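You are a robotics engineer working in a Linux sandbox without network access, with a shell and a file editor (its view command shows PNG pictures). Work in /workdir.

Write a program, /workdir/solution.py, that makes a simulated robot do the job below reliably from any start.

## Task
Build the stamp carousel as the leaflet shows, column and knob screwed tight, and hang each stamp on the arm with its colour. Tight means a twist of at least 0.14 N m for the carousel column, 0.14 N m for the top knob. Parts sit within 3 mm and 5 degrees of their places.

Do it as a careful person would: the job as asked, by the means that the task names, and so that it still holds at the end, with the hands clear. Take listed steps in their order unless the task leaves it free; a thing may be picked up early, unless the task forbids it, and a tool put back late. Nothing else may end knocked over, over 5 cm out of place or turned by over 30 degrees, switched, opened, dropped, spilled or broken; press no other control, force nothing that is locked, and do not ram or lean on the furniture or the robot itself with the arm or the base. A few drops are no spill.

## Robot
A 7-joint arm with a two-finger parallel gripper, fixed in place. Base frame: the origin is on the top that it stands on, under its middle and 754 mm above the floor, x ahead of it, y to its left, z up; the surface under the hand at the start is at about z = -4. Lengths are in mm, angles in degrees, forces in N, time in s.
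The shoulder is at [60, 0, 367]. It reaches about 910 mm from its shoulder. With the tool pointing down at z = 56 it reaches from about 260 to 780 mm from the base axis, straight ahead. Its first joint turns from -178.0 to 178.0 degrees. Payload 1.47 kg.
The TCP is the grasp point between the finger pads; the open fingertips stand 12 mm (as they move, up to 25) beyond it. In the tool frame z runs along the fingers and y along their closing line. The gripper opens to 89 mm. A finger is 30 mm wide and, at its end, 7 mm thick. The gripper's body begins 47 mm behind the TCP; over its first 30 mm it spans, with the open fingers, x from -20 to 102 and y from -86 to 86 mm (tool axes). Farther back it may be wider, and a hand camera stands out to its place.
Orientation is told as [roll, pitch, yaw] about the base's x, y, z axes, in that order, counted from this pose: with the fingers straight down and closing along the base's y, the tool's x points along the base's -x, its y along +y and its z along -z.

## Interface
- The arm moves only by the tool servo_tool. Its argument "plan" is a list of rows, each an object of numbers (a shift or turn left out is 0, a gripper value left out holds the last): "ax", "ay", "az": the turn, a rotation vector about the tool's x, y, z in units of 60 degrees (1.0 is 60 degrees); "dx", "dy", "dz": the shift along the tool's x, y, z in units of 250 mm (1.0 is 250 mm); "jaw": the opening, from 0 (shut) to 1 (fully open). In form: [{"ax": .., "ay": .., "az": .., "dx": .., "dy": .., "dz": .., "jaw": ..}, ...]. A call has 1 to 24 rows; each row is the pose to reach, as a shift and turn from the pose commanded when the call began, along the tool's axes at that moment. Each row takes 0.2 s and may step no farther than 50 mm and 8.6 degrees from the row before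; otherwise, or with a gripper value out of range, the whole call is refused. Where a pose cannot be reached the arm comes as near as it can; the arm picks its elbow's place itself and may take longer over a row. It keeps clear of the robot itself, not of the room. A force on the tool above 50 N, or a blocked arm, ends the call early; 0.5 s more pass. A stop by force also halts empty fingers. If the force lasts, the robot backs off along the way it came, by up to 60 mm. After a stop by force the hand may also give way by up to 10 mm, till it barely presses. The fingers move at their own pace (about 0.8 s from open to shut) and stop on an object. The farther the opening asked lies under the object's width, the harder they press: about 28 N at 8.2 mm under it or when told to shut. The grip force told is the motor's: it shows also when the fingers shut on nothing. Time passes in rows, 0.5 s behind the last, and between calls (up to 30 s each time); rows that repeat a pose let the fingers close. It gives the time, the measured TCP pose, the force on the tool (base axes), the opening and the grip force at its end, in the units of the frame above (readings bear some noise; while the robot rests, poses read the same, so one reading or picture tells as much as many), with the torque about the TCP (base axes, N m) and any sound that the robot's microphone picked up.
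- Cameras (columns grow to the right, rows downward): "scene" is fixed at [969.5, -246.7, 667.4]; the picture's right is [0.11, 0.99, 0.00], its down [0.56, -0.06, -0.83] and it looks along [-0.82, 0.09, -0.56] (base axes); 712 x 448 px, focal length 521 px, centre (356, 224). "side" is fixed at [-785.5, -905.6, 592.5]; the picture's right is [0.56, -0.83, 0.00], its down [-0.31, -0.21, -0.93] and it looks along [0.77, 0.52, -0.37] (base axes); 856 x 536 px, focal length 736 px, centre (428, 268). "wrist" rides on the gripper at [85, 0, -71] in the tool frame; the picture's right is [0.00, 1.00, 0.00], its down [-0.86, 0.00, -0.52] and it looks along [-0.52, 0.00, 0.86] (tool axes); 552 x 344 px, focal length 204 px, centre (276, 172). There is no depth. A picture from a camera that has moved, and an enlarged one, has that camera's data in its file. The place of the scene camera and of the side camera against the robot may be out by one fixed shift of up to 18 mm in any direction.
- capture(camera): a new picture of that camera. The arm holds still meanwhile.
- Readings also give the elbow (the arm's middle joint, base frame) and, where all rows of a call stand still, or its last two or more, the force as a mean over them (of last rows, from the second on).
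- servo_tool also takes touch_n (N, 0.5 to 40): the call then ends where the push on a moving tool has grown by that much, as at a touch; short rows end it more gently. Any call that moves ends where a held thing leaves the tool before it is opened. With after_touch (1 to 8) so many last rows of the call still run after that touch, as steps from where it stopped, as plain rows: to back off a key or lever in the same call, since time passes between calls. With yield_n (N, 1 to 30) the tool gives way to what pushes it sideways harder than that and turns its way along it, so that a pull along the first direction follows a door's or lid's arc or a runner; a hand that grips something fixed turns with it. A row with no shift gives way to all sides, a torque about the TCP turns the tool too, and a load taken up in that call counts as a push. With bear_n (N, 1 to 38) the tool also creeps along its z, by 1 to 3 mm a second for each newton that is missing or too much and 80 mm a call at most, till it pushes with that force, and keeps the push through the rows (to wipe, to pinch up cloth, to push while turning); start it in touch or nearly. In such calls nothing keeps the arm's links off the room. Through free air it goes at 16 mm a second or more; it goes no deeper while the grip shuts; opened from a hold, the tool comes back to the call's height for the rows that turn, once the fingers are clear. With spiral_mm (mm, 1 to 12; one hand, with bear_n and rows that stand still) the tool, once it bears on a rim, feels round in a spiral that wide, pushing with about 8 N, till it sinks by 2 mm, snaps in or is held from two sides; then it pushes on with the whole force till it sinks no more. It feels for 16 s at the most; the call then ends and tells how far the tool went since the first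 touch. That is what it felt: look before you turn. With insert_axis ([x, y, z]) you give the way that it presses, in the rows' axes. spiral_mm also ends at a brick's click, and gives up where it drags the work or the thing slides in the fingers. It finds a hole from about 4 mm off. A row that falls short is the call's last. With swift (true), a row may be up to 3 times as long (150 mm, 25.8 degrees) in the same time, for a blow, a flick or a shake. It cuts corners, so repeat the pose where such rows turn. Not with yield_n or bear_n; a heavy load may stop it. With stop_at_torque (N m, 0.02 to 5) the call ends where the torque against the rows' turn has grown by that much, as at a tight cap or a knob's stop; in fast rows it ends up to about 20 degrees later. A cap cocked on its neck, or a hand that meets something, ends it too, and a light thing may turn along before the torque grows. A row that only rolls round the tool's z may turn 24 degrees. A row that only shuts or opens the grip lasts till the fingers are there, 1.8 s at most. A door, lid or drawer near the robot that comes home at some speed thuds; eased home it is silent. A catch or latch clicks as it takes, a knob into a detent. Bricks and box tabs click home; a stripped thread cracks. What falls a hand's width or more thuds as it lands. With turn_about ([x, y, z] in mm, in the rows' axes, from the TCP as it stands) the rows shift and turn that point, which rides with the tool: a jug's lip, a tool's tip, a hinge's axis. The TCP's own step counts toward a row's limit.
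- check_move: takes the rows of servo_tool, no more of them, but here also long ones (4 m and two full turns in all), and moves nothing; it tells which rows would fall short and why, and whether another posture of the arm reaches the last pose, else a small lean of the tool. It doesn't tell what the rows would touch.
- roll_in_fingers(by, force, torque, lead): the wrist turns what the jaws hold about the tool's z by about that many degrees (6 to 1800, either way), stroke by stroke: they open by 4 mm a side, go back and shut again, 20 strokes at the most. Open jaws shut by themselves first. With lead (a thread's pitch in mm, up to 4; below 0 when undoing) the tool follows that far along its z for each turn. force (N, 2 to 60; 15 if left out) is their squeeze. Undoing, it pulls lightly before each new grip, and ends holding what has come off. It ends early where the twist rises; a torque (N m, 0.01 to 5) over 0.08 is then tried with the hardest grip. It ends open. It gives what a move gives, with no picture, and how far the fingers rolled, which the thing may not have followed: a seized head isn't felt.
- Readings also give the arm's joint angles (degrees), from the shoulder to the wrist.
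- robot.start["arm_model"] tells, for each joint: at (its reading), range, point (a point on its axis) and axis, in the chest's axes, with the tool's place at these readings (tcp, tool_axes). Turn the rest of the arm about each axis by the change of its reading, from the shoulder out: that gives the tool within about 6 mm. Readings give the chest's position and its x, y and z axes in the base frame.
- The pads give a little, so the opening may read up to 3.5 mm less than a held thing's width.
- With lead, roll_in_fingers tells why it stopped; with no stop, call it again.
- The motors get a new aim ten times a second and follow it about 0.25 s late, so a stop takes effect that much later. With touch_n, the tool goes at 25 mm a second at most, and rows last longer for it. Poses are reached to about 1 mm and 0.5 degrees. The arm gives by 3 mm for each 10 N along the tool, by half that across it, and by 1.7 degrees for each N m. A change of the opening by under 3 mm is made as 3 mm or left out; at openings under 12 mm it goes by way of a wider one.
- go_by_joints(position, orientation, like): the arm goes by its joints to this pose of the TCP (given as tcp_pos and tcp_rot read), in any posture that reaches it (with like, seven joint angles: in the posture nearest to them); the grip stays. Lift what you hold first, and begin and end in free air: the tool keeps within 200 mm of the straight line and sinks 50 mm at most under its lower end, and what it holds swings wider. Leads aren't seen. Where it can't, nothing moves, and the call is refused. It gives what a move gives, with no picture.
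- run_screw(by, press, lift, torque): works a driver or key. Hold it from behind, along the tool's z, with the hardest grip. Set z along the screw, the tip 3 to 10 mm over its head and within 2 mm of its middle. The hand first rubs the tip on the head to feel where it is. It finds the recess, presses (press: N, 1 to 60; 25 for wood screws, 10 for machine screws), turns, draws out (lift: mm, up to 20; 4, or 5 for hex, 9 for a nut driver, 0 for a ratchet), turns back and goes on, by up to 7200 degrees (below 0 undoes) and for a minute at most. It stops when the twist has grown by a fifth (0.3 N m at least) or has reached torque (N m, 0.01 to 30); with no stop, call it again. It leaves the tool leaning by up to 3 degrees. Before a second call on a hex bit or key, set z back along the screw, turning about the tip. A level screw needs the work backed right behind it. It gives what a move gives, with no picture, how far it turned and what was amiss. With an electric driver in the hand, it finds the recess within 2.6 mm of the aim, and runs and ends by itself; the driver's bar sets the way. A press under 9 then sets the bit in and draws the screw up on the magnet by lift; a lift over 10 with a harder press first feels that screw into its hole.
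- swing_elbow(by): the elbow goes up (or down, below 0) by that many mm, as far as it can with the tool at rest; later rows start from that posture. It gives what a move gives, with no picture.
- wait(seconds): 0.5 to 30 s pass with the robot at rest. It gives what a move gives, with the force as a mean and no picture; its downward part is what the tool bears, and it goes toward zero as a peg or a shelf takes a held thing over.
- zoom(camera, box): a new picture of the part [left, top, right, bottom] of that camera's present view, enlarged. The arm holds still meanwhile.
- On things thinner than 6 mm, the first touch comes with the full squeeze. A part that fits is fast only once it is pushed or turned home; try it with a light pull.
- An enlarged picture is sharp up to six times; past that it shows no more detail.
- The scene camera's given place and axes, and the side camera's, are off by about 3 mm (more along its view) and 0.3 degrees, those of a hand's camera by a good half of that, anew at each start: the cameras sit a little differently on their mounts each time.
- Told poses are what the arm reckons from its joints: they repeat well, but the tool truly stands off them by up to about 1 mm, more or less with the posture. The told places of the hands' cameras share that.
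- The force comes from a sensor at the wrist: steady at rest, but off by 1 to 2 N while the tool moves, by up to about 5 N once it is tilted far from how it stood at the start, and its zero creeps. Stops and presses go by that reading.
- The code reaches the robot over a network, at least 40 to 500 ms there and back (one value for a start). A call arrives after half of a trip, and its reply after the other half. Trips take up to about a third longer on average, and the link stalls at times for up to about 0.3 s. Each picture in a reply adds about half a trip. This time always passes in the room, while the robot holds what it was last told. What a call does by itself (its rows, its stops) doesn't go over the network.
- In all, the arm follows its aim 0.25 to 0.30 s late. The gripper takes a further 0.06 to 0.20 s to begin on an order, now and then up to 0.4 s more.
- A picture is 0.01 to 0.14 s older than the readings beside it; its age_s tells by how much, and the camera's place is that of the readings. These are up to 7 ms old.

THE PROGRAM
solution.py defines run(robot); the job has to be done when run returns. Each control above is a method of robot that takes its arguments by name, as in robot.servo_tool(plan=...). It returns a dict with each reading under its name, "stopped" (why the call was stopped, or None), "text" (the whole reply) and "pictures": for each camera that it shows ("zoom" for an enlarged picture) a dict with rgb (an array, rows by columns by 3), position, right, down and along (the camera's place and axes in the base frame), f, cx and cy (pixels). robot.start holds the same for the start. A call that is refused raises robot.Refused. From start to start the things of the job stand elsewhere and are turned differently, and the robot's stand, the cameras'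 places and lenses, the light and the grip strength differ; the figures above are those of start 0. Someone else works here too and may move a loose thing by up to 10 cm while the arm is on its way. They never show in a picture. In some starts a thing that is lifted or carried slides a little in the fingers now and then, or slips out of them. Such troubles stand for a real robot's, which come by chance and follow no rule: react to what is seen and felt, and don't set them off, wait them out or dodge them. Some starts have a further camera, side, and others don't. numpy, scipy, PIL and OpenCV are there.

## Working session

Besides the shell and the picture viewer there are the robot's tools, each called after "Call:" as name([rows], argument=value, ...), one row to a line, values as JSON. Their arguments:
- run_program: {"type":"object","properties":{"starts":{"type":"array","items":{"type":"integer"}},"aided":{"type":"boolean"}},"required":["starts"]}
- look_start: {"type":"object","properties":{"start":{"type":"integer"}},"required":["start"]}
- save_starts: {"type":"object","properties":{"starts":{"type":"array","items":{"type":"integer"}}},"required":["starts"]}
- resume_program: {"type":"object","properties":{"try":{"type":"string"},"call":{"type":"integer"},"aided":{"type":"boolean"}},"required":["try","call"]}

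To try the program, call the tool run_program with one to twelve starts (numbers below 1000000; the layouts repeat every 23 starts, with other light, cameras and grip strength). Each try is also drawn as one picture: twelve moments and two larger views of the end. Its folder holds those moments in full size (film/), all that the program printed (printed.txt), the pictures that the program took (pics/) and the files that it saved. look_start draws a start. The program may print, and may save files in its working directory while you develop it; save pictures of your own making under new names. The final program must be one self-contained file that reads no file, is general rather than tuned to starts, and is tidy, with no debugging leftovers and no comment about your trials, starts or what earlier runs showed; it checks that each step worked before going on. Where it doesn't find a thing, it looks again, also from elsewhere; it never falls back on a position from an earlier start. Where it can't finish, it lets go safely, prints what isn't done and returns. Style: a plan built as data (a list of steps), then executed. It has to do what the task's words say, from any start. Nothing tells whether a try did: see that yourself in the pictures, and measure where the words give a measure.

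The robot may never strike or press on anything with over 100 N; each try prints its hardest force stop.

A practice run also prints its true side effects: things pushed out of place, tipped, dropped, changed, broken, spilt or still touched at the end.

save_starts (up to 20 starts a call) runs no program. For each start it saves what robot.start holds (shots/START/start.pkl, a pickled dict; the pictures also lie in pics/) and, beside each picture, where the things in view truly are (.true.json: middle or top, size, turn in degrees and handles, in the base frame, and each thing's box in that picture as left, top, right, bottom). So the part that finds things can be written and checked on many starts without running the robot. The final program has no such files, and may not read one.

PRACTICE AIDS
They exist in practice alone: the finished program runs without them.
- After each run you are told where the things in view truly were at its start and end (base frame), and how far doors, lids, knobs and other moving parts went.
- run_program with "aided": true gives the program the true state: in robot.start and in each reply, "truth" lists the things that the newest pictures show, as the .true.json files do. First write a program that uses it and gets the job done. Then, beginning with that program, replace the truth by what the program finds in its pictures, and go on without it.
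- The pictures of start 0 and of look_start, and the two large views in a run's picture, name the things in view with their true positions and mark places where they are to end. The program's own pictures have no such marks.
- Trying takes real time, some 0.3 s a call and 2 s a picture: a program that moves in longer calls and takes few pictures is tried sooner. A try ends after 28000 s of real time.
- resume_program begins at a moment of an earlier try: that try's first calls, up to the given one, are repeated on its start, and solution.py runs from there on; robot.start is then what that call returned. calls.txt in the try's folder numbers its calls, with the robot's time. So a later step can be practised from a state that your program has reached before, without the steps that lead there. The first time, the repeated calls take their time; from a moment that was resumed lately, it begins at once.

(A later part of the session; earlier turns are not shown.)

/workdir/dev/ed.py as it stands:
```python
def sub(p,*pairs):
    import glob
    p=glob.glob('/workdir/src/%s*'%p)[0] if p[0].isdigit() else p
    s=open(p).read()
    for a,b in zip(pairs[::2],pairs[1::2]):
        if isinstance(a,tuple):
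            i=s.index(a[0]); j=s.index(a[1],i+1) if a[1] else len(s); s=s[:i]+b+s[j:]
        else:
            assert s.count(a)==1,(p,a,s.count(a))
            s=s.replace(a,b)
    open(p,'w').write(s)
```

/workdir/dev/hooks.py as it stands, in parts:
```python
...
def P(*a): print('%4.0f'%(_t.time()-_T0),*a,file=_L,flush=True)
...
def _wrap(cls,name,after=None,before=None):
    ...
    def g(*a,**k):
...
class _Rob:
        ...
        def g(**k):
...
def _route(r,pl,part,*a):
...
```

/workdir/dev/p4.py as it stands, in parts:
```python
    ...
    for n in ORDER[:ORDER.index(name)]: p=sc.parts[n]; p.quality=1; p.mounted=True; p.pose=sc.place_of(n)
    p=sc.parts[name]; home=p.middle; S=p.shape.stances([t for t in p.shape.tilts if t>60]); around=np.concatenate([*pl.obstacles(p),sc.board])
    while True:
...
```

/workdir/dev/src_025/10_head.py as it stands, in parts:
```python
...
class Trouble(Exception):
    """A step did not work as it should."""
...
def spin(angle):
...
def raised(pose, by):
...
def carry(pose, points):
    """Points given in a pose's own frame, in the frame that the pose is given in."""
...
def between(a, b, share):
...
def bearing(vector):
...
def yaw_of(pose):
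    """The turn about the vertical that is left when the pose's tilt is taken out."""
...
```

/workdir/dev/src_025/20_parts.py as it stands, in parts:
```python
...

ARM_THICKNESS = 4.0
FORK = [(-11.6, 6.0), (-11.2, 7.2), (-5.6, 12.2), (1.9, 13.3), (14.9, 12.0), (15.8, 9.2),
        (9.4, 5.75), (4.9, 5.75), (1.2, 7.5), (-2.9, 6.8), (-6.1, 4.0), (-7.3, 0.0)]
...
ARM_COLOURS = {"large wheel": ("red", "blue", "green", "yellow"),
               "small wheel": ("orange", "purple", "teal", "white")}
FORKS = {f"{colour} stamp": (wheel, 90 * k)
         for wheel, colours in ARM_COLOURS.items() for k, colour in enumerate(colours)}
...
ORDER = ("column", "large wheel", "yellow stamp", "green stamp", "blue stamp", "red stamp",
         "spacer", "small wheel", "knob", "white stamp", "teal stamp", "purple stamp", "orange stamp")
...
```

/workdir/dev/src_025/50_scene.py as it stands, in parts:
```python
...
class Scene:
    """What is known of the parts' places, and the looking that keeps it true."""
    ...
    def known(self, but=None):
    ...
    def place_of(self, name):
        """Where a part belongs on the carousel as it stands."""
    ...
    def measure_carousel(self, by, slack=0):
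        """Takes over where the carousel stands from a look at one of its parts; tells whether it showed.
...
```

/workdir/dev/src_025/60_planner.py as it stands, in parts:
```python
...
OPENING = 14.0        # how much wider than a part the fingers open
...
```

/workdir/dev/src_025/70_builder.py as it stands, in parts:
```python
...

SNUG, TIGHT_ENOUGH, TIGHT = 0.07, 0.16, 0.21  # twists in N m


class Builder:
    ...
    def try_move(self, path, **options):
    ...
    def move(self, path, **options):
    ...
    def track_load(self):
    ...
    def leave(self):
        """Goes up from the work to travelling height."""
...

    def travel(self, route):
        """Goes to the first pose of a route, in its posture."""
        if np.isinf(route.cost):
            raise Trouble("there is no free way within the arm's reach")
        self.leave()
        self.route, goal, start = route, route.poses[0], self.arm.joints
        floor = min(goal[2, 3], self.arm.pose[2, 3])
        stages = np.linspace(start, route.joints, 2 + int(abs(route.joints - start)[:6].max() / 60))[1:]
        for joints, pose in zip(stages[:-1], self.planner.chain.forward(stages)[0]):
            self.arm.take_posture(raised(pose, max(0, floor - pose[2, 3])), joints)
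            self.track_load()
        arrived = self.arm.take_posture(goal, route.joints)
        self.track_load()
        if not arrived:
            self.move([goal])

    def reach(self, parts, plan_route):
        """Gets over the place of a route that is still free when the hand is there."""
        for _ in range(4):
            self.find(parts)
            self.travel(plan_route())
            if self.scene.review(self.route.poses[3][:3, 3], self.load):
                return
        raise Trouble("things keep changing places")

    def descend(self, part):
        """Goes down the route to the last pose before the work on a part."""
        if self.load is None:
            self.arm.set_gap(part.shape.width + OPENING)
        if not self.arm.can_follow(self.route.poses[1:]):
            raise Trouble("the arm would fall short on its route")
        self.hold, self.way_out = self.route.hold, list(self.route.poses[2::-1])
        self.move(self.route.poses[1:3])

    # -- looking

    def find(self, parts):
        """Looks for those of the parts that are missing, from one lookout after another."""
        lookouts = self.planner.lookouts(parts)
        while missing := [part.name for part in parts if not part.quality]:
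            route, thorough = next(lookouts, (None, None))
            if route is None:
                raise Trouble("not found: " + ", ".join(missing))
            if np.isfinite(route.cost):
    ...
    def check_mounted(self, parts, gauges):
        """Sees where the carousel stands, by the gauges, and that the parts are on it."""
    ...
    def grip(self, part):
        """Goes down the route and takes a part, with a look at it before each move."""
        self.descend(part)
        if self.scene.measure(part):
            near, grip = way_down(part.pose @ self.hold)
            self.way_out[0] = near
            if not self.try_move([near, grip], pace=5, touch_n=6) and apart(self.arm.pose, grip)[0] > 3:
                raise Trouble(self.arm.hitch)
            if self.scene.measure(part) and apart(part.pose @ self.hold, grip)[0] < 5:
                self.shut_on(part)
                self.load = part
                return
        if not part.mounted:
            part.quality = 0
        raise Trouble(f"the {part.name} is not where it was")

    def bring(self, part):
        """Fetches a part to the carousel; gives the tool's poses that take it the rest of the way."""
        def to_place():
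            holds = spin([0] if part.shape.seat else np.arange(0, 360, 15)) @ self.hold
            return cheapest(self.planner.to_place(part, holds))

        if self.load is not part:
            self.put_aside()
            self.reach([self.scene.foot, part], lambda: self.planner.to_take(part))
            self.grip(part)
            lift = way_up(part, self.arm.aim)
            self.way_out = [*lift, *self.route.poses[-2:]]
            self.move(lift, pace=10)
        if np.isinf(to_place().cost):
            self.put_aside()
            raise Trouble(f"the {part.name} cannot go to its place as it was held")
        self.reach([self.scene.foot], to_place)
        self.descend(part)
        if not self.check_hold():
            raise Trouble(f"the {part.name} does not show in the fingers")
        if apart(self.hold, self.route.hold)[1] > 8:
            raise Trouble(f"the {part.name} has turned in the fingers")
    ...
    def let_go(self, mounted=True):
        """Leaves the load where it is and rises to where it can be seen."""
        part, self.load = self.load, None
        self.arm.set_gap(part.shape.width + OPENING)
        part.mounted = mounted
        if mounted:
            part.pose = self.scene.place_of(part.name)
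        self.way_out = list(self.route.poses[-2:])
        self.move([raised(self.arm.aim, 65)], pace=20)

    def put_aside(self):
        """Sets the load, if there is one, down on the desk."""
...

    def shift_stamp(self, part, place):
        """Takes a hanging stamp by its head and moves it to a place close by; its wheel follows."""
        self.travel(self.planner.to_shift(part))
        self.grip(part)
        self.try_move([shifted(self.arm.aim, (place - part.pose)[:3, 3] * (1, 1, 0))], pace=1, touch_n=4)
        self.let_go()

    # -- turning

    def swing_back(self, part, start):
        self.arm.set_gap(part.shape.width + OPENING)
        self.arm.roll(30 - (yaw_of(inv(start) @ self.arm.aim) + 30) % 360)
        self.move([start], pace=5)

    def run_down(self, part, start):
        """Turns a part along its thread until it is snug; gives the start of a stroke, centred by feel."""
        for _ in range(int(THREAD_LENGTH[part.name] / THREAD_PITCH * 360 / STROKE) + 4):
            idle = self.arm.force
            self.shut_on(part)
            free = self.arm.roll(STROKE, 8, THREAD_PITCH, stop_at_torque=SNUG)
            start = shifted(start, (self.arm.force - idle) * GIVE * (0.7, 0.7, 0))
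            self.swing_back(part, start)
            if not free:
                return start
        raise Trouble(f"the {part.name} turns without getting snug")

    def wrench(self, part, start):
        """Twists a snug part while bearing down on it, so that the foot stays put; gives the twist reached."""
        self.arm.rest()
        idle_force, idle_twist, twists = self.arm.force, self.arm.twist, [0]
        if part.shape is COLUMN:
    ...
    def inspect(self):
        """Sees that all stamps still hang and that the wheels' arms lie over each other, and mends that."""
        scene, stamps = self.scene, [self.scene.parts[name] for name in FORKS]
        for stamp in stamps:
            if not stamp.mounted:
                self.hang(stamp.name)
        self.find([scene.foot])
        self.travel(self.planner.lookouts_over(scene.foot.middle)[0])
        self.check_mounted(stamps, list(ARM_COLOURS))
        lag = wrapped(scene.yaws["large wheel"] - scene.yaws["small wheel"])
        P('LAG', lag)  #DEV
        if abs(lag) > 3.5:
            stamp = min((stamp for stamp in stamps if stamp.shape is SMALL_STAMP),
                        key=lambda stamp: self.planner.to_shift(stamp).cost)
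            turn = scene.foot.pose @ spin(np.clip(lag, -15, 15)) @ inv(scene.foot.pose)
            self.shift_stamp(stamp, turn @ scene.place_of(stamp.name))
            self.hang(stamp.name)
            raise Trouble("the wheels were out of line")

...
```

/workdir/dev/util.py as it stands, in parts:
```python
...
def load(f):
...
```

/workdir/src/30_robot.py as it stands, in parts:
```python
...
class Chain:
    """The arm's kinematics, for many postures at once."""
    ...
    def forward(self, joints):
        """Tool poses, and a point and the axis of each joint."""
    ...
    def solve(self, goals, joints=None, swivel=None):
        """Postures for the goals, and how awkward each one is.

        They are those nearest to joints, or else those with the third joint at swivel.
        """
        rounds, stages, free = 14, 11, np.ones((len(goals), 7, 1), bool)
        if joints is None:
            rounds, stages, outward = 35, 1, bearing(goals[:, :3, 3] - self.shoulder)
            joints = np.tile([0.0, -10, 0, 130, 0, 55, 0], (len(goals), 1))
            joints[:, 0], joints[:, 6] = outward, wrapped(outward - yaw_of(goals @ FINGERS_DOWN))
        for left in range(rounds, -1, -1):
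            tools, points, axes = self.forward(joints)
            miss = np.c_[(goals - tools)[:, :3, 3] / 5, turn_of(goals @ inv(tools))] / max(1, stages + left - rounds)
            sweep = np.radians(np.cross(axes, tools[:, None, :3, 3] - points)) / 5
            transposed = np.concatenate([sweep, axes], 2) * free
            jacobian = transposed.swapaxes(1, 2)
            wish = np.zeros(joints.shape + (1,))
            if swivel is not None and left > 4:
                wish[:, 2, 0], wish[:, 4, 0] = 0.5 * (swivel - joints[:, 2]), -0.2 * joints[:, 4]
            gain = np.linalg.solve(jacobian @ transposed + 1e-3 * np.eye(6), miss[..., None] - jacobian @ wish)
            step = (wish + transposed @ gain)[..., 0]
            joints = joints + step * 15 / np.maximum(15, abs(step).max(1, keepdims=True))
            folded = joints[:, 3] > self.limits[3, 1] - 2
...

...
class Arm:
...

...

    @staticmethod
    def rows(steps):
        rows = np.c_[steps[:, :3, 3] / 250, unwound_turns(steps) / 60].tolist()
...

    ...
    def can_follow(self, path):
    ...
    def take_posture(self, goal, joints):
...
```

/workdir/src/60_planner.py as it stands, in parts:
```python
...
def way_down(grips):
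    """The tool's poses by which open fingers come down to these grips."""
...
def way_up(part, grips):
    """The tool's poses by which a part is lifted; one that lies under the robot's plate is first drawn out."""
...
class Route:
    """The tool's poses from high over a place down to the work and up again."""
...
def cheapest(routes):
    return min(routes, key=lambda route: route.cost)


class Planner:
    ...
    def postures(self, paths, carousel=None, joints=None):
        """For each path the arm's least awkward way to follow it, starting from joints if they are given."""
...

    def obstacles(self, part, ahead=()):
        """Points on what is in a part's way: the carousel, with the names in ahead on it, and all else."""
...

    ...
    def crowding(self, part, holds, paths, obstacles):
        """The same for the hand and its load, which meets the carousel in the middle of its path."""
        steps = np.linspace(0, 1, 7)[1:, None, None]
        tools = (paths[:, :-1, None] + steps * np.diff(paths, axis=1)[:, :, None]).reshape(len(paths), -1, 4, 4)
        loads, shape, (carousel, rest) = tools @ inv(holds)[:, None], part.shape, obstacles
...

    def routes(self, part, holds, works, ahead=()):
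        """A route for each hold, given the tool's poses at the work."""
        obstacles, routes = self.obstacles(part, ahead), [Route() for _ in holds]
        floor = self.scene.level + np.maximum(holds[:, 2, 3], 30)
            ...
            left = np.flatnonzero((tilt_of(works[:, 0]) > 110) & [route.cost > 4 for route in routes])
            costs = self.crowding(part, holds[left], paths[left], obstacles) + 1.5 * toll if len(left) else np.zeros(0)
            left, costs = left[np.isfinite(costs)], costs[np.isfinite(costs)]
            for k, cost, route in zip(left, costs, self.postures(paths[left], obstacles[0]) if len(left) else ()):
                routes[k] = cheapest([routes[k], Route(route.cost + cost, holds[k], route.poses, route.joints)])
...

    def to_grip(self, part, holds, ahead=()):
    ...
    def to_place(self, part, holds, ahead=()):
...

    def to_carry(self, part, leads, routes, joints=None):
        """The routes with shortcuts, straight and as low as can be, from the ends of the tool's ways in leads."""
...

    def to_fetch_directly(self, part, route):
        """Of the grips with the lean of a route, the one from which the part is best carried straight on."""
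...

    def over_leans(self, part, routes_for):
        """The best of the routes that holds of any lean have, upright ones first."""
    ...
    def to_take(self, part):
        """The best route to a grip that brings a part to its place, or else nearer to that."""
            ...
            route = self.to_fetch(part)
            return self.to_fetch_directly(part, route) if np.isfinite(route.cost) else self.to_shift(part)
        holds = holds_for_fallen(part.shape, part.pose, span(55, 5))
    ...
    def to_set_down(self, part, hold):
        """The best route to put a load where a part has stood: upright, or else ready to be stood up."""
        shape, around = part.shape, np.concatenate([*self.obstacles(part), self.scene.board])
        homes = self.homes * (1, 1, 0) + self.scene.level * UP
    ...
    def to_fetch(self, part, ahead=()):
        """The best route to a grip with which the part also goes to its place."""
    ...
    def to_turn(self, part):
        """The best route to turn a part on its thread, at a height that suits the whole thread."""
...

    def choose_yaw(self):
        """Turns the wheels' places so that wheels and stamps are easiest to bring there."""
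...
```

```bash
cd /workdir/dev && cat > e.py <<'E'
from ed import sub
sub('60','''    return min(routes, key=lambda route: route.cost)
''','''    return min(routes, key=lambda route: route.cost, default=Route())


def cheap(routes):
    """The few routes that are about as good as the best."""
    routes = sorted(routes, key=lambda route: route.cost)
    return [route for route in routes[:4] if route.cost < routes[0].cost + 3]
''',
'''        if joints is None:
            goals = np.repeat''','''        if not len(paths):
            return []
        if joints is None:
            goals = np.repeat''',
('    def obstacles(','    @staticmethod\n    def clearance'),'''    def obstacles(self, but, ahead=()):
        """Points on all but the parts named: on the carousel, with the parts in ahead on it, and on the rest."""
        carousel, rest = [np.zeros((0, 3))], [self.body]
        for part in self.scene.known():
            cloud = carry(self.scene.place_of(part.name), part.shape.cloud) if part.name in ahead else part.cloud
            if part.name not in but:
                (carousel if part.mounted or part.name in ("foot", *ahead) else rest).append(cloud)
        return np.concatenate(carousel), np.concatenate(rest)

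''',
'''        steps = np.linspace(0, 1, 7)[1:, None, None]
''','''        if not len(paths):
            return np.zeros(0)
        steps = np.linspace(0, 1, 7)[1:, None, None]
''',
'''    def routes(self, part, holds, works, ahead=()):''','''    def routes(self, part, holds, works, ahead=(), moving=()):''',
'''self.obstacles(part, ahead), [Route()''','''self.obstacles((part.name, *moving), ahead), [Route()''',
''' + 1.5 * toll if len(left) else np.zeros(0)''',''' + 1.5 * toll''',
'''self.postures(paths[left], obstacles[0]) if len(left) else ()):''','''self.postures(paths[left], obstacles[0])):''',
('    def to_carry(','    def over_leans('),'''    def with_shortcuts(self, part, leads, routes, joints=None):
        """The routes with shortcuts, straight and as low as can be, that go on from the tool's ways in leads."""
        (carousel, rest), best = self.obstacles([part.name]), [Route() for _ in routes]
        holds, works = np.array([route.hold for route in routes]), np.array([route.poses[2:] for route in routes])
        for toll, height in enumerate(CARRY_HEIGHTS if routes else ()):
            ends = np.stack([leads[:, -1], works[:, 0]], 1)
            ends[..., 2, 3] = np.maximum(works[:, 0, 2, 3], self.scene.level + holds[:, 2, 3] + height)[:, None]
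            shortcuts = np.array([between(start, end, np.linspace(0, 1, 7)) for start, end in ends])
            left = np.flatnonzero([short.cost > route.cost + 4 for short, route in zip(best, routes)])
            paths = np.concatenate([leads[:, -1:], shortcuts, works[:, :1]], 1)[left]
            costs = self.crowding(part, holds[left], paths, (carousel[:0], np.r_[carousel, rest])) + toll
            left, costs = left[costs < 8], costs[costs < 8]
            paths = np.concatenate([leads, shortcuts, works], 1)[left]
            for k, cost, way in zip(left, costs, self.postures(paths, carousel, joints)):
                short = Route(routes[k].cost + way.cost + cost, holds[k], routes[k].poses, way.joints, (*shortcuts[k],))
                best[k] = cheapest([best[k], short])
        return best

    def to_deliver(self, part, hold):
        """The routes by which a part in the fingers goes to its place; a round one may arrive turned any way."""
        return self.to_place(part, spin([0] if part.shape.seat else np.arange(0, 360, 15)) @ hold)

    def to_carry(self, part, hold, tool, joints):
        """The best of them that has a shortcut from this pose and posture."""
        routes = cheap(self.to_deliver(part, hold))
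        return cheapest(self.with_shortcuts(part, np.tile(tool, (len(routes), 1, 1, 1)), routes, joints))

    def to_fetch_for_shortcut(self, part, route):
        """Of the grips with the lean of a route, the one from which the part has the best shortcut."""
        holds = spin(np.arange(0, 360, 90 if part.shape.seat else 15)) @ route.hold
        takes, places = self.to_grip(part, holds), self.to_place(part, holds)
        pairs = zip(takes, places) if part.shape.seat else itertools.product(takes, cheap(places))
        pairs = [(take, place) for take, place in pairs if take.cost + place.cost < route.cost + 3]
        leads = np.array([take.poses[:-2] for take, _ in pairs])
        onward = self.with_shortcuts(part, leads, [place for _, place in pairs])
        best = cheapest(Route(take.cost + way.cost, take.hold, take.poses, way.joints)
                        for (take, _), way in zip(pairs, onward))
        return best if np.isfinite(best.cost) else route

''',
'self.to_fetch_directly(part, route)','self.to_fetch_for_shortcut(part, route)',
'''np.concatenate([*self.obstacles(part), self.scene.board])''','''np.concatenate([*self.obstacles([part.name]), self.scene.board])''',
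('    def choose_yaw(',None),'''    def to_push_round(self, wheel, angle):
        """The best route to turn a wheel with the open fingers astride one of its forks."""
        stamps = [name for name in FORKS if FORKS[name][0] == wheel.name]
        stamp, axis = self.scene.parts[stamps[0]], self.scene.foot.pose
        play = np.degrees((wheel.shape.width + OPENING - FORK_WIDTH) / 2 / (wheel.shape.seat + 2))
        turns = axis @ spin(np.linspace(0, angle + np.copysign(play, angle), 7)[1:]) @ inv(axis)
        places = np.array([self.scene.place_of(name) for name in stamps])

        def routes_for(holds):
            holds = np.tile(raised(holds[::len(holds) // 2], -7), (len(places), 1, 1))
            grips = np.repeat(places, 2, 0) @ holds
            works = np.concatenate([way_down(grips), turns @ grips[:, None]], 1)
            return self.routes(stamp, holds, works, moving=(wheel.name, *stamps))
        return self.over_leans(stamp, routes_for)

    def turn_to_hang(self, stamp):
        """How far a stamp's wheel has to turn to bring its fork within easy reach."""
        scene, wheel, costs = self.scene, FORKS[stamp.name][0], {}
        yaw, mounted = scene.yaws[wheel], [part.name for part in scene.known() if part.mounted]
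        for angle in (0, 45, -45, 90, -90):
            scene.yaws[wheel] = yaw + angle
            costs[angle] = self.over_leans(stamp, lambda holds: self.to_place(stamp, holds, mounted)).cost
            if costs[angle] < (4 if angle else 7):
                break
        scene.yaws[wheel] = yaw
        return min(costs, key=lambda angle: costs[angle] + 2 * bool(angle))

    def choose_yaw(self):
        """Turns the wheels' places so that no arm points at the robot and the wheels are easiest to bring there."""
        scene, costs = self.scene, {}
        for yaw in bearing(scene.foot.middle - self.axis) + np.arange(45, 360, 90):
            scene.yaws = dict.fromkeys(ARM_COLOURS, yaw)
            costs[yaw] = sum(min(self.to_fetch(scene.parts[wheel], ORDER[:ORDER.index(wheel)]).cost, 99)
                             for wheel in ARM_COLOURS)
        scene.yaws = dict.fromkeys(ARM_COLOURS, min(costs, key=costs.get))


''')
sub('20','ARM_THICKNESS = 4.0\n','ARM_THICKNESS, FORK_WIDTH = 4.0, 26.6\n')
sub('70','''SNUG, TIGHT_ENOUGH, TIGHT = 0.07, 0.16, 0.21  # twists in N m
''','''SNUG, TIGHT_ENOUGH, TIGHT = 0.07, 0.16, 0.21  # twists in N m
CARRY_PACE = 20.0  # mm a row
''',
('    def travel(','    def reach('),'''    def change_posture(self, route, stride):
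        """Goes by the joints to the first pose of a route, so many degrees at a time; tells whether it got there."""
        start, goal = self.arm.joints, route.poses[0]
        stages = np.linspace(start, route.joints, 2 + int(abs(route.joints - start)[:6].max() / stride))[1:]
        poses = self.planner.chain.forward(stages)[0]
        poses[:, 2, 3] = np.maximum(poses[:, 2, 3], min(goal[2, 3], self.arm.pose[2, 3]))
        for pose, joints in zip([*poses[:-1], goal], stages):
            arrived = self.arm.take_posture(pose, joints)
            self.track_load()
            if self.arm.hitch:
                raise Trouble(self.arm.hitch)
        return arrived

    def travel(self, route):
        """Goes to the first pose of a route, in its posture, or else most of the way along its shortcut."""
        if np.isinf(route.cost):
            raise Trouble("there is no free way within the arm's reach")
        self.route = route
        if route.shortcut:
            self.move(route.shortcut[:-2], pace=CARRY_PACE)
            return
        self.leave()
        if not self.change_posture(route, 60) and not self.change_posture(route, 20):
            self.move(route.poses[:1])
            if np.isinf(self.planner.cost_from(route, self.arm.joints)):
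                raise Trouble("the arm cannot take the posture for its route")

''',
'''        if not self.arm.can_follow(self.route.poses[1:]):
            raise Trouble("the arm would fall short on its route")
        self.hold, self.way_out = self.route.hold, list(self.route.poses[2::-1])
        self.move(self.route.poses[1:3])
''','''        route = self.route
        way = [*(route.shortcut[-2:] or route.poses[1:2]), route.poses[2]]
        if not self.arm.can_follow([*way, *route.poses[3:]]):
            raise Trouble("the arm would fall short on its route")
        self.hold, self.way_out = route.hold, list(route.poses[2::-1])
        self.move(way, pace=CARRY_PACE if route.shortcut else 45)
''',
('        def to_place():\n','        self.descend(part)\n        if not self.check_hold'),'''        def to_place():
            route = self.planner.to_carry(part, self.hold, self.arm.aim, self.arm.joints) if fetch else Route()
            if route.shortcut and self.arm.can_follow([*route.shortcut, *route.poses[2:]]):
                return route
            return cheapest(self.planner.to_deliver(part, self.hold))

        fetch = self.load is not part
        if fetch:
            self.put_aside()
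            self.reach([self.scene.foot, part], lambda: self.planner.to_take(part))
            self.grip(part)
            lift = way_up(part, self.arm.aim)
            self.way_out = [*lift, *self.route.poses[-2:]]
            self.move(lift, pace=10)
        if not cheap(self.planner.to_deliver(part, self.hold)):
            self.put_aside()
            raise Trouble(f"the {part.name} cannot go to its place as it was held")
        self.reach([self.scene.foot], to_place)
''',
'''            part.pose = self.scene.place_of(part.name)
        self.way_out = list(self.route.poses[-2:])
        self.move([raised(self.arm.aim, 65)], pace=20)
''','''            part.pose = self.scene.place_of(part.name)
        self.rise()
''',
'''        """Leaves the load where it is and rises to where it can be seen."""''','''        """Leaves the load where it is."""''',
'''    # -- looking
''','''    def rise(self):
        """Goes straight up from the end of the work, to where that can be seen."""
        self.way_out = list(self.route.poses[-2:])
        self.move([raised(self.arm.aim, 65)], pace=20)

    # -- looking
''',
'''    # -- turning

''','''    # -- turning

    def turn_wheel(self, name, angle):
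        """Pushes a wheel round, anticlockwise, with the open fingers astride one of its forks."""
        wheel = self.scene.parts[name]
        self.reach([self.scene.foot], lambda: self.planner.to_push_round(wheel, angle))
        planned = self.scene.place_of(name)
        self.descend(wheel)
        if not self.scene.measure_carousel(wheel):
            raise Trouble(f"the {name} does not show in its place")
        self.try_move(self.scene.place_of(name) @ inv(planned) @ self.route.poses[2:-2], pace=4, turn_pace=3, touch_n=6)
        self.rise()
        self.check_mounted([], [name])
        P('TURNED', name, angle, yaw_of(inv(planned) @ self.scene.place_of(name)))  #DEV

''',
'''        if not part.mounted:
            inside = self.bring(part)[1]
''','''        if not part.mounted:
            if self.load is None and (angle := self.planner.turn_to_hang(part)):
                self.turn_wheel(wheel, angle)
            inside = self.bring(part)[1]
''',
('            stamp = min((stamp for','            raise Trouble("the wheels were'),'''            self.turn_wheel("small wheel", np.clip(lag, -90, 90))
''')
E
python e.py; sed -i 's/pl.obstacles(p)/pl.obstacles([p.name])/' p4.py; cd ..; cat >> dev/hooks.py <<'E'
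_wrap(Planner,'to_carry',lambda r,pl,part,*a:P('  carry cost %.1f'%r.cost,*(('h %.0f'%(r.shortcut[0][2,3]-r.hold[2,3]),) if r.shortcut else ())))
_wrap(Planner,'to_push_round',lambda r,pl,part,a:_route(r,pl,part))
E
./mk
```

```text
(no output)
```

Call:
run_program(starts=[33,42,43,39], aided=true)

```text
start 33: the program ran to its end; ended at 1183 s after 640 calls; force stops 0; side effects: none; picture: runs/027_start33/film.png
truly, at the start (base frame, mm): carousel foot middle [240.0, -23.0, 5.0], turned -78.0 degrees; spacer tube middle [214.0, 340.0, 39.0], turned -83.0 degrees; round stamp middle [61.0, -216.0, 25.0], turned -122.0 degrees; round stamp middle [170.0, -244.0, 25.0], turned -71.0 degrees; round stamp middle [248.0, -265.0, 25.0], turned -111.0 degrees; round stamp middle [408.0, -475.0, 25.0], turned -144.0 degrees; large wheel middle [221.0, 179.0, 2.0], turned -62.0 degrees; round stamp middle [174.0, -145.0, 25.0], turned 133.0 degrees; round stamp middle [283.0, -389.0, 25.0], turned -66.0 degrees; round stamp middle [134.0, -331.0, 25.0], turned 42.0 degrees; round stamp middle [385.0, -305.0, 25.0], turned -114.0 degrees; small wheel middle [373.0, -193.0, 2.0], turned -62.0 degrees; carousel column middle [154.0, 333.0, 103.0], turned -83.0 degrees; top knob middle [318.0, 435.0, 2.0], turned -109.0 degrees; neighbouring cable flap middle [580.0, -231.0, 30.0], turned to 100.0 degrees (shut 0.0, open 105.0)
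truly, at the end (base frame, mm): carousel foot middle [241.0, -23.0, 5.0], turned -84.0 degrees; spacer tube middle [241.0, -23.0, 144.0], turned 178.0 degrees; round stamp middle [230.0, -86.0, 77.0], turned -111.0 degrees; round stamp middle [304.0, -34.0, 77.0], turned 46.0 degrees; round stamp middle [252.0, 40.0, 77.0], turned 87.0 degrees; round stamp middle [178.0, -12.0, 77.0], turned 24.0 degrees; large wheel middle [241.0, -23.0, 97.0], turned -100.0 degrees; round stamp middle [231.0, -62.0, 171.0], turned 59.0 degrees; round stamp middle [280.0, -33.0, 171.0], turned -26.0 degrees; round stamp middle [250.0, 17.0, 171.0], turned -165.0 degrees; round stamp middle [201.0, -13.0, 171.0], turned -48.0 degrees; small wheel middle [241.0, -23.0, 191.0], turned -104.0 degrees; carousel column middle [241.0, -23.0, 112.0], turned 82.0 degrees; top knob middle [241.0, -23.0, 214.0], turned 88.0 degrees
truly, parts that move: neighbouring cable flap turns from 0 (shut) to 105 (open) degrees: 100 at the start, 100 to 100 on the way, 100 at the end
inspect the carousel - the yellow stamp does not show in its place
inspect the carousel - there is no free way within the arm's reach
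inspect the carousel - there is no free way within the arm's reach
inspect the carousel - there is no free way within the arm's reach
inspect the carousel - there is no free way within the arm's reach
inspect the carousel - there is no free way within the arm's reach
inspect the carousel - there is no free way within the arm's reach
inspect the carousel - there is no free way within the arm's reach
inspect the carousel - there is no free way within the arm's reach
Stopped: there is no free way within the arm's reach.
Not done: inspect the carousel

start 42: the program ran to its end; ended at 1096 s after 615 calls; force stops 0; side effects: none; picture: runs/027_start42/film.png
truly, at the start (base frame, mm): carousel foot middle [301.0, -177.0, 8.0], turned -87.0 degrees; spacer tube middle [279.0, 149.0, 42.0], turned -90.0 degrees; round stamp middle [36.0, -422.0, 27.0], turned -173.0 degrees; round stamp middle [393.0, -294.0, 27.0], turned 80.0 degrees; round stamp middle [118.0, -361.0, 27.0], turned 169.0 degrees; round stamp middle [222.0, -658.0, 27.0], turned -179.0 degrees; large wheel middle [302.0, 16.0, 5.0], turned 178.0 degrees; round stamp middle [245.0, -474.0, 27.0], turned -143.0 degrees; round stamp middle [134.0, -234.0, 27.0], turned 47.0 degrees; round stamp middle [387.0, -527.0, 27.0], turned 61.0 degrees; round stamp middle [287.0, -531.0, 27.0], turned 162.0 degrees; small wheel middle [387.0, -401.0, 6.0], turned 158.0 degrees; carousel column middle [219.0, 149.0, 106.0], turned -90.0 degrees; top knob middle [244.0, 232.0, 4.0], turned 155.0 degrees; neighbouring cable flap middle [558.0, -428.0, 33.0], turned to 96.3 degrees (shut 0.0, open 105.0)
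truly, at the end (base frame, mm): carousel foot middle [301.0, -178.0, 8.0], turned -89.0 degrees; spacer tube middle [301.0, -179.0, 147.0], turned -177.0 degrees; round stamp middle [237.0, -184.0, 80.0], turned 167.0 degrees; round stamp middle [306.0, -242.0, 80.0], turned 88.0 degrees; round stamp middle [365.0, -173.0, 80.0], turned 111.0 degrees; round stamp middle [296.0, -114.0, 80.0], turned -124.0 degrees; large wheel middle [301.0, -178.0, 100.0], turned -175.0 degrees; round stamp middle [261.0, -180.0, 174.0], turned -81.0 degrees; round stamp middle [303.0, -218.0, 174.0], turned 66.0 degrees; round stamp middle [342.0, -176.0, 174.0], turned -139.0 degrees; round stamp middle [299.0, -138.0, 174.0], turned 172.0 degrees; small wheel middle [301.0, -178.0, 194.0], turned -177.0 degrees; carousel column middle [301.0, -178.0, 114.0], turned -22.0 degrees; top knob middle [301.0, -178.0, 217.0], turned 39.0 degrees
truly, parts that move: neighbouring cable flap turns from 0 (shut) to 105 (open) degrees: 96.3 at the start, 96.3 to 96.3 on the way, 96.3 at the end
slide on the spacer - the spacer slipped out of the fingers
tighten the knob - the knob takes a twist of only 0.03 N m

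start 43: the program ran to its end; ended at 991 s after 599 calls; force stops 0; side effects: none; picture: runs/027_start43/film.png
truly, at the start (base frame, mm): carousel foot middle [311.0, -25.0, 8.0], turned -87.0 degrees; spacer tube middle [276.0, 335.0, 42.0], turned -86.0 degrees; round stamp middle [397.0, -396.0, 27.0], turned -77.0 degrees; round stamp middle [216.0, -251.0, 27.0], turned -146.0 degrees; round stamp middle [8.0, -222.0, 27.0], turned -39.0 degrees; round stamp middle [321.0, -345.0, 27.0], turned -117.0 degrees; large wheel middle [235.0, 170.0, 5.0], turned -66.0 degrees; round stamp middle [288.0, -239.0, 27.0], turned -36.0 degrees; round stamp middle [425.0, -58.0, 27.0], turned 131.0 degrees; round stamp middle [222.0, -152.0, 27.0], turned 27.0 degrees; round stamp middle [83.0, -321.0, 27.0], turned 158.0 degrees; small wheel middle [406.0, -200.0, 5.0], turned 79.0 degrees; carousel column middle [216.0, 331.0, 106.0], turned -86.0 degrees; top knob middle [281.0, 395.0, 4.0], turned -6.0 degrees; neighbouring cable flap middle [614.0, -231.0, 32.0], turned to 100.0 degrees (shut 0.0, open 105.0)
truly, at the end (base frame, mm): carousel foot middle [312.0, -29.0, 8.0], turned -94.0 degrees; spacer tube middle [312.0, -29.0, 147.0], turned 150.0 degrees; round stamp middle [256.0, -61.0, 80.0], turned 105.0 degrees; round stamp middle [343.0, -86.0, 80.0], turned -115.0 degrees; round stamp middle [368.0, 2.0, 80.0], turned 36.0 degrees; round stamp middle [280.0, 26.0, 80.0], turned -8.0 degrees; large wheel middle [312.0, -30.0, 100.0], turned -151.0 degrees; round stamp middle [275.0, -48.0, 174.0], turned 67.0 degrees; round stamp middle [330.0, -65.0, 174.0], turned -158.0 degrees; round stamp middle [348.0, -11.0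, 174.0], turned -32.0 degrees; round stamp middle [293.0, 6.0, 174.0], turned -142.0 degrees; small wheel middle [312.0, -30.0, 194.0], turned -153.0 degrees; carousel column middle [312.0, -29.0, 114.0], turned 16.0 degrees; top knob middle [312.0, -29.0, 217.0], turned 86.0 degrees
truly, parts that move: neighbouring cable flap turns from 0 (shut) to 105 (open) degrees: 100 at the start, 100 to 100 on the way, 100 at the end

start 39: the program ran to its end; ended at 805 s after 449 calls; force stops 0; side effects: none; picture: runs/027_start39/film.png
truly, at the start (base frame, mm): carousel foot middle [234.0, -108.0, 6.0], turned -74.0 degrees; spacer tube middle [264.0, 269.0, 40.0], turned -88.0 degrees; round stamp middle [42.0, -236.0, 25.0], turned 29.0 degrees; round stamp middle [390.0, -456.0, 25.0], turned -122.0 degrees; round stamp middle [9.0, -374.0, 25.0], turned -114.0 degrees; round stamp middle [281.0, -506.0, 25.0], turned 157.0 degrees; large wheel middle [252.0, 113.0, 3.0], turned -65.0 degrees; round stamp middle [142.0, -307.0, 25.0], turned 74.0 degrees; round stamp middle [399.0, -80.0, 25.0], turned 5.0 degrees; round stamp middle [287.0, -370.0, 25.0], turned 0.0 degrees; round stamp middle [227.0, -296.0, 25.0], turned -103.0 degrees; small wheel middle [341.0, -270.0, 3.0], turned -3.0 degrees; carousel column middle [204.0, 267.0, 104.0], turned -88.0 degrees; top knob middle [237.0, 324.0, 2.0], turned 83.0 degrees; neighbouring cable flap middle [581.0, -309.0, 31.0], turned to 96.6 degrees (shut 0.0, open 105.0)
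truly, at the end (base frame, mm): carousel foot middle [234.0, -109.0, 6.0], turned -74.0 degrees; spacer tube middle [234.0, -109.0, 145.0], turned -139.0 degrees; round stamp middle [200.0, -163.0, 78.0], turned 162.0 degrees; round stamp middle [289.0, -143.0, 78.0], turned 104.0 degrees; round stamp middle [269.0, -55.0, 78.0], turned -21.0 degrees; round stamp middle [180.0, -75.0, 78.0], turned -66.0 degrees; large wheel middle [234.0, -109.0, 98.0], turned -122.0 degrees; round stamp middle [142.0, -307.0, 25.0], turned 74.0 degrees; round stamp middle [399.0, -80.0, 25.0], turned 5.0 degrees; round stamp middle [287.0, -370.0, 25.0], turned 0.0 degrees; round stamp middle [227.0, -296.0, 25.0], turned -103.0 degrees; small wheel middle [234.0, -109.0, 192.0], turned -122.0 degrees; carousel column middle [234.0, -109.0, 112.0], turned 71.0 degrees; top knob middle [234.0, -109.0, 222.0], turned 43.0 degrees; neighbouring cable flap middle [581.0, -309.0, 31.0], turned to 96.6 degrees (shut 0.0, open 105.0)
truly, parts that move: neighbouring cable flap turns from 0 (shut) to 105 (open) degrees: 96.6 at the start, 96.6 to 96.6 on the way, 96.6 at the end
tighten the knob - there is no free way within the arm's reach
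tighten the knob - there is no free way within the arm's reach
tighten the knob - there is no free way within the arm's reach
tighten the knob - there is no free way within the arm's reach
tighten the knob - there is no free way within the arm's reach
tighten the knob - there is no free way within the arm's reach
tighten the knob - there is no free way within the arm's reach
tighten the knob - there is no free way within the arm's reach
tighten the knob - there is no free way within the arm's reach
Stopped: there is no free way within the arm's reach.
Not done: tighten the knob; hang the white stamp; hang the teal stamp; hang the purple stamp; hang the orange stamp; inspect the carousel
```

```bash
cd /workdir && ./sm 027 "TROUBLE|TURNED|carry cost|LAG|REFUSED" 110 | uniq -f2 | head -120
```

```text
== runs/027_start33 789 1420 STEP take hand away
 83 carry cost 2.3 h 82
 197 carry cost 3.3 h 222
 246 TURNED large wheel 45 45.002290354452114
 268 carry cost 6.3 h 81
 321 TURNED large wheel 90 92.38431211898231
 339 carry cost 4.6 h 81
 390 TURNED large wheel 90 91.72327548778223
 408 carry cost 4.6 h 81
 460 TURNED large wheel 90 91.45234167762409
 480 carry cost 5.7 h 81
 511 carry cost 4.2 h 222
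 553 carry cost 9.7 h 222
 598 carry cost 3.9 h 223
 913 carry cost 5.5 h 246
 945 carry cost 9.8 h 246
 977 carry cost 2.3 h 152
1017 carry cost 5.4 h 152
1042 TROUBLE the yellow stamp does not show in its place
1090 TROUBLE there is no free way within the arm's reach
== runs/027_start39 589  618 STEP take hand away
 66 carry cost 4.0 h 81
 187 carry cost 3.7 h 222
 236 TURNED large wheel 45 45.76597270079477
 254 carry cost 5.4 h 81
 302 TURNED large wheel 90 90.2106767629846
 320 carry cost 8.3 h 81
 370 TURNED large wheel 90 91.21757433951183
 388 carry cost 5.9 h 81
 441 TURNED large wheel 90 91.55325266725647
 460 carry cost 6.4 h 81
 515 carry cost 4.0 h 222
 553 carry cost 4.9 h 222
 586 carry cost 3.6 h 223
 614 TROUBLE there is no free way within the arm's reach
== runs/027_start42 748  918 STEP take hand away
 75 carry cost 2.0 h 84
 191 carry cost 3.2 h 224
 232 carry cost 8.2 h 249
 270 carry cost 6.7 h 249
 302 carry cost 2.4 h 84
 332 carry cost 6.5 h 84
 365 carry cost 3.6 h 224
 369 TROUBLE the spacer slipped out of the fingers
 387 carry cost 3.6 h 224
 427 carry cost 2.1 h 224
 470 carry cost 3.4 h 226
 564 TROUBLE the knob takes a twist of only 0.03 N m
 802 carry cost 5.0 h 249
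 833 carry cost 3.7 h 155
 866 carry cost 5.2 h 249
 896 carry cost 4.7 h 155
 918 LAG 1.9756774654028675
== runs/027_start43 726  890 STEP take hand away
 114 carry cost 2.2 h 81
 223 carry cost 3.3 h 223
 270 carry cost 6.6 h 248
 305 carry cost 9.1 h 248
 339 carry cost 2.7 h 83
 382 carry cost 5.8 h 83
 411 carry cost 3.8 h 223
 454 carry cost 2.1 h 223
 496 carry cost 3.6 h 225
 779 carry cost 9.7 h 248
 812 carry cost 6.7 h 248
 840 carry cost 4.0 h 154
 867 carry cost 3.8 h 154
 890 LAG 2.660061675342206
```

```bash
cd /workdir && ./tb 027_start33 32 6 1 140
```

```text
#613 [222.6,-94.8,222.4] F [0.9,-1.6,-0.5] gap 22.4 [-21,-53,-20,173,-9,64,60] 
fit #614 Sstamp q 0.88 [222.5 -94.3 153.5] tilt 1.5 yaw -103.9 E [-0.6 -0.2 -1. ] tt 0
HOLD orange stamp [1.9 -0.1 -0.69] turn [0.41 -1.44 -0.07] q 0.88 E [-0.6 -0.2 -1. ] tt 0
#615 [222.4,-93.1,221.2] F [0.9,-1.0,-0.6] gap 22.4 [-21,-54,-19,174,-9,64,62] 
#616 [230.9,-60.9,220.9] F [0.7,-0.9,-0.3] gap 22.4 [-17,-57,-14,176,-4,64,67] {'touch_n': 4} 
#617 [230.9,-61.2,212.4] F [0.3,-1.1,-0.4] gap 22.4 [-17,-56,-14,177,-5,62,67] {'touch_n': 3} 
#618 [230.9,-61.2,212.4] F [0.44,-0.98,-0.24] gap 37.2 [-17,-56,-14,177,-5,62,67] 
#619 [230.9,-60.6,277.4] F [0.7,-1.1,-0.4] gap 37.2 [-15,-61,-12,168,-3,76,69] 
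fit #620 small wheel q 0.79 [240.6 -22.9 179.6] tilt 0.2 yaw -104.0 E [-0.4 0. -0.4] tt 0 ty -104.0
fit #621 Sstamp q 0.99 [230.4 -62.3 137.1] tilt 0.4 yaw -104.0 E [-0.4 -0.3 -0.4] tt 1
HUNG orange stamp [0.71 -0.3 0.71] [-95.3 -104. ]
STATE 16 call 621
STEP inspect carousel
#622 [389.1,-153.1,375.8] F [0.6,-1.1,-0.6] gap 37.2 [-9,-19,-18,127,3,76,62] 
#623 [389.8,-154.1,375.6] F [0.59,-1.01,-0.41] gap 88.5 [-9,-19,-18,127,3,76,62] 
#624 go_by t 1170.9 [436.8,-47.3,440.3] F [1.3,0.2,-0.4] gap 88.5 [-7,-36,0,137,0,59,0] 
fit #625 large wheel q 0.70 [240.9 -22.1 86. ] tilt 0.7 yaw -100.0 E [-0.3 0.9 0. ] tt 0 ty -100.0
fit #626 small wheel q 0.78 [240.7 -22.7 180. ] tilt 0.6 yaw -104.0 E [-0.4 0.4 0. ] tt 0 ty -104.0
fit #627 Lstamp q 0.97 [226.6 -84.7 38.5] tilt 0.5 yaw -100.0 E [-3.2 1. -5. ] tt 1
fit #628 Lstamp q 0.99 [303.3 -33. 42. ] tilt 0.3 yaw -10.0 E [-0.6 0.9 -1.5] tt 0
fit #629 Lstamp q 0.93 [249.3 42.5 38.4] tilt 0.5 yaw 80.0 E [-2.6 2.2 -5.1] tt 1
fit #630 Lstamp q 0.00 [177.7 -11.5 42.4] tilt 0.0 yaw 170.0 E [-0.3 0.5 -1.1] tt 0
fit #631 Sstamp q 0.94 [229.4 -62.1 135.4] tilt 0.5 yaw -104.0 E [-1.4 0.2 -2.1] tt 1
fit #632 Sstamp q 0.98 [278.7 -32.2 135.3] tilt 0.2 yaw -14.0 E [-1.2 0.7 -2.2] tt 0
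fit #633 Sstamp q 0.63 [244. 20.5 126.9] tilt 0.1 yaw 75.9 E [-6. 3.4 -10.6] tt 3
fit #634 Sstamp q 0.90 [202.3 -12.8 137.6] tilt 0.1 yaw 166.0 E [1.2 0.2 0.1] tt 1
#635 go_by t 1177.7 [391.7,-185.6,439.9] F [1.5,0.8,-0.5] gap 88.5 [-30,-35,0,136,0,59,-1] 
fit #636 Lstamp q 0.00 [177.7 -11.5 42.4] tilt 0.0 yaw 170.0 E [-0.3 0.5 -1.1] tt 0
#637 go_by t 1180.7 [427.2,96.9,439.8] F [1.8,-0.8,-0.8] gap 88.5 [15,-36,0,137,0,58,0] 
fit #638 Lstamp q 0.00 [177.7 -11.5 42.4] tilt 0.0 yaw 170.0 E [-0.3 0.5 -1.1] tt 0
#639 go_by t 1182.7 [437.1,-48.8,439.9] F [1.3,0.4,-0.4] gap 88.5 [-7,-35,0,136,0,59,0] 
fit #640 Lstamp q 0.00 [177.7 -11.5 42.4] tilt 0.0 yaw 170.0 E [-0.3 0.5 -1.1] tt 0
TROUBLE the yellow stamp does not show in its place
STEP inspect carousel
route large wheel cost inf
TROUBLE there is no free way within the arm's reach
STEP inspect carousel
route large wheel cost inf
TROUBLE there is no free way within the arm's reach
```

```bash
cd /workdir/dev && grep -E "route knob" ../runs/024_start39/log.txt; sed -n '/STEP tighten knob/,$p' ../runs/024_start39/log.txt | grep -E "servo|go_by" | head -9 | sed 's/  */ /g; s/, /,/g; s/F .*gap//' | cut -c1-110; cat > p6.py <<'E'
from p1 import *
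def restore(run,k):
    S=pickle.load(open(f'/workdir/runs/{run}/s{k}.pkl','rb')); sc=Scene(None)
    for n,(po,q,m) in S['parts'].items(): p=sc.parts[n]; p.pose,p.quality,p.mounted=po,q,m
    pl=Planner(S['start'],sc); sc.yaws,sc.board,_,pl.bounds,pl.homes=S['rest'][:5]; return sc,pl
if __name__=='__main__':
    sc,pl=restore('027_start39',11); p=sc.parts['knob']
    oa=Chain.advance
    def adv(s,g,j):
        o,c=oa(s,g,j); k=c.argmin(); print(len(g),np.isfinite(c).sum(),g[k,:3,3],j[k].round(),o[k].round(),c[k].round(1)); return o,c
    Chain.advance=adv
    print(pl.to_turn(p).cost)
E
python p6.py
```

```text
 937   route knob cost 3.2 lean -0 [ 61. -18.  -0. 133.   0.  64. 136.]
 991   route knob cost 8.4 lean -0 [  27.  -30.  -51.  132.  -24.   69. -146.]
1176   route knob cost 10.8 lean -0 [  26.  -30.  -51.  132.  -24.   69. -102.]
 993 #379 servo t 674.7 [381.0,-203.1,336.3]  42.0 [-12,-18,-18,133,-6,65,88] 
 994 #380 servo t 676.3 [381.0,-203.1,336.3]  88.3 [-12,-18,-18,133,-6,65,88] 
 996 #381 go_by t 682.0 [381.1,-202.3,336.8]  88.3 [27,-30,-51,132,-24,69,-146] 
1000 #385 servo t 685.7 [382.0,-202.8,337.0]  41.5 [27,-30,-51,132,-24,69,-146] 
1001 #387 servo t 687.7 [232.8,-109.7,290.9]  41.5 [6,-68,-31,164,-30,82,-137] 
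1003 #389 servo t 691.7 [234.3,-109.8,230.7]  41.5 [4,-64,-39,172,-37,71,-137] {'touch_n': 8} 
1005 #390 servo t 693.1 [234.3,-109.7,230.8]  27.6 [4,-64,-39,172,-37,71,-137] 
1018 #391 servo t 700.6 [234.0,-109.6,230.2]  27.6 [-21,-55,-14,174,-13,61,18] {'stop_at_torque': 0.07} 
1019 #392 servo t 701.8 [234.0,-109.5,230.1]  41.5 [-21,-55,-14,174,-13,61,18] 
110 43 [ 233.86 -108.74  310.85] [ -1. -20. -28. 133. -10.  65.  -8.] [-10. -61. -18. 162. -16.  79.  -0.] 0.6
43 43 [ 233.86 -108.74  290.85] [-10. -61. -18. 162. -16.  79.  -0.] [-10. -61. -19. 165. -17.  75.  -0.] 0.6
43 43 [ 233.86 -108.74  230.85] [-10. -61. -19. 165. -17.  75.  -0.] [-12. -57. -22. 173. -21.  63.  -0.] 0.7
43 39 [ 233.86 -108.74  230.85] [-12. -57. -22. 173. -21.  63. -30.] [-18. -56. -16. 174. -15.  62.  -6.] 0.6
39 36 [ 233.86 -108.74  230.85] [ -2. -61. -33. 172. -31.  68. -22.] [ -8. -59. -27. 173. -26.  65.   2.] 0.9
36 33 [ 233.86 -108.74  230.85] [ -8. -59. -27. 173. -26.  65. -28.] [-14. -57. -21. 173. -20.  63.  -4.] 0.7
33 14 [ 233.86 -108.74  230.85] [-14. -57. -21. 173. -20.  63. -19.] [-20. -55. -14. 174. -13.  61.   5.] 0.7
14 13 [ 233.86 -108.74  230.85] [-20. -55. -14. 174. -13.  61. -25.] [-25. -54.  -8. 174.  -7.  60.  -1.] 2.2
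13 0 [ 233.86 -108.74  230.85] [-25. -54.  -8. 174.  -7.  60. 119.] [-30. -54.  -3. 174.  -2.  60. 145.] inf
110 43 [ 233.86 -108.74  310.85] [ -1. -20. -28. 133. -10.  65.  -8.] [-10. -61. -18. 162. -16.  79.  -0.] 0.6
43 43 [ 233.86 -108.74  290.85] [-10. -61. -18. 162. -16.  79.  -0.] [-10. -61. -19. 165. -17.  75.  -0.] 0.6
43 43 [ 233.86 -108.74  230.85] [-10. -61. -19. 165. -17.  75.  -0.] [-12. -57. -22. 173. -21.  63.  -0.] 0.7
43 39 [ 233.86 -108.74  230.85] [-12. -57. -22. 173. -21.  63. -30.] [-18. -56. -16. 174. -15.  62.  -6.] 0.6
39 36 [ 233.86 -108.74  230.85] [ -2. -61. -33. 172. -31.  68. -22.] [ -8. -59. -27. 173. -26.  65.   2.] 0.9
36 33 [ 233.86 -108.74  230.85] [ -8. -59. -27. 173. -26.  65. -28.] [-14. -57. -21. 173. -20.  63.  -4.] 0.7
33 14 [ 233.86 -108.74  230.85] [-14. -57. -21. 173. -20.  63. -19.] [-20. -55. -14. 174. -13.  61.   5.] 0.7
14 13 [ 233.86 -108.74  230.85] [-20. -55. -14. 174. -13.  61. -25.] [-25. -54.  -8. 174.  -7.  60.  -1.] 2.2
13 0 [ 233.86 -108.74  230.85] [-25. -54.  -8. 174.  -7.  60. 119.] [-30. -54.  -3. 174.  -2.  60. 145.] inf
inf
```

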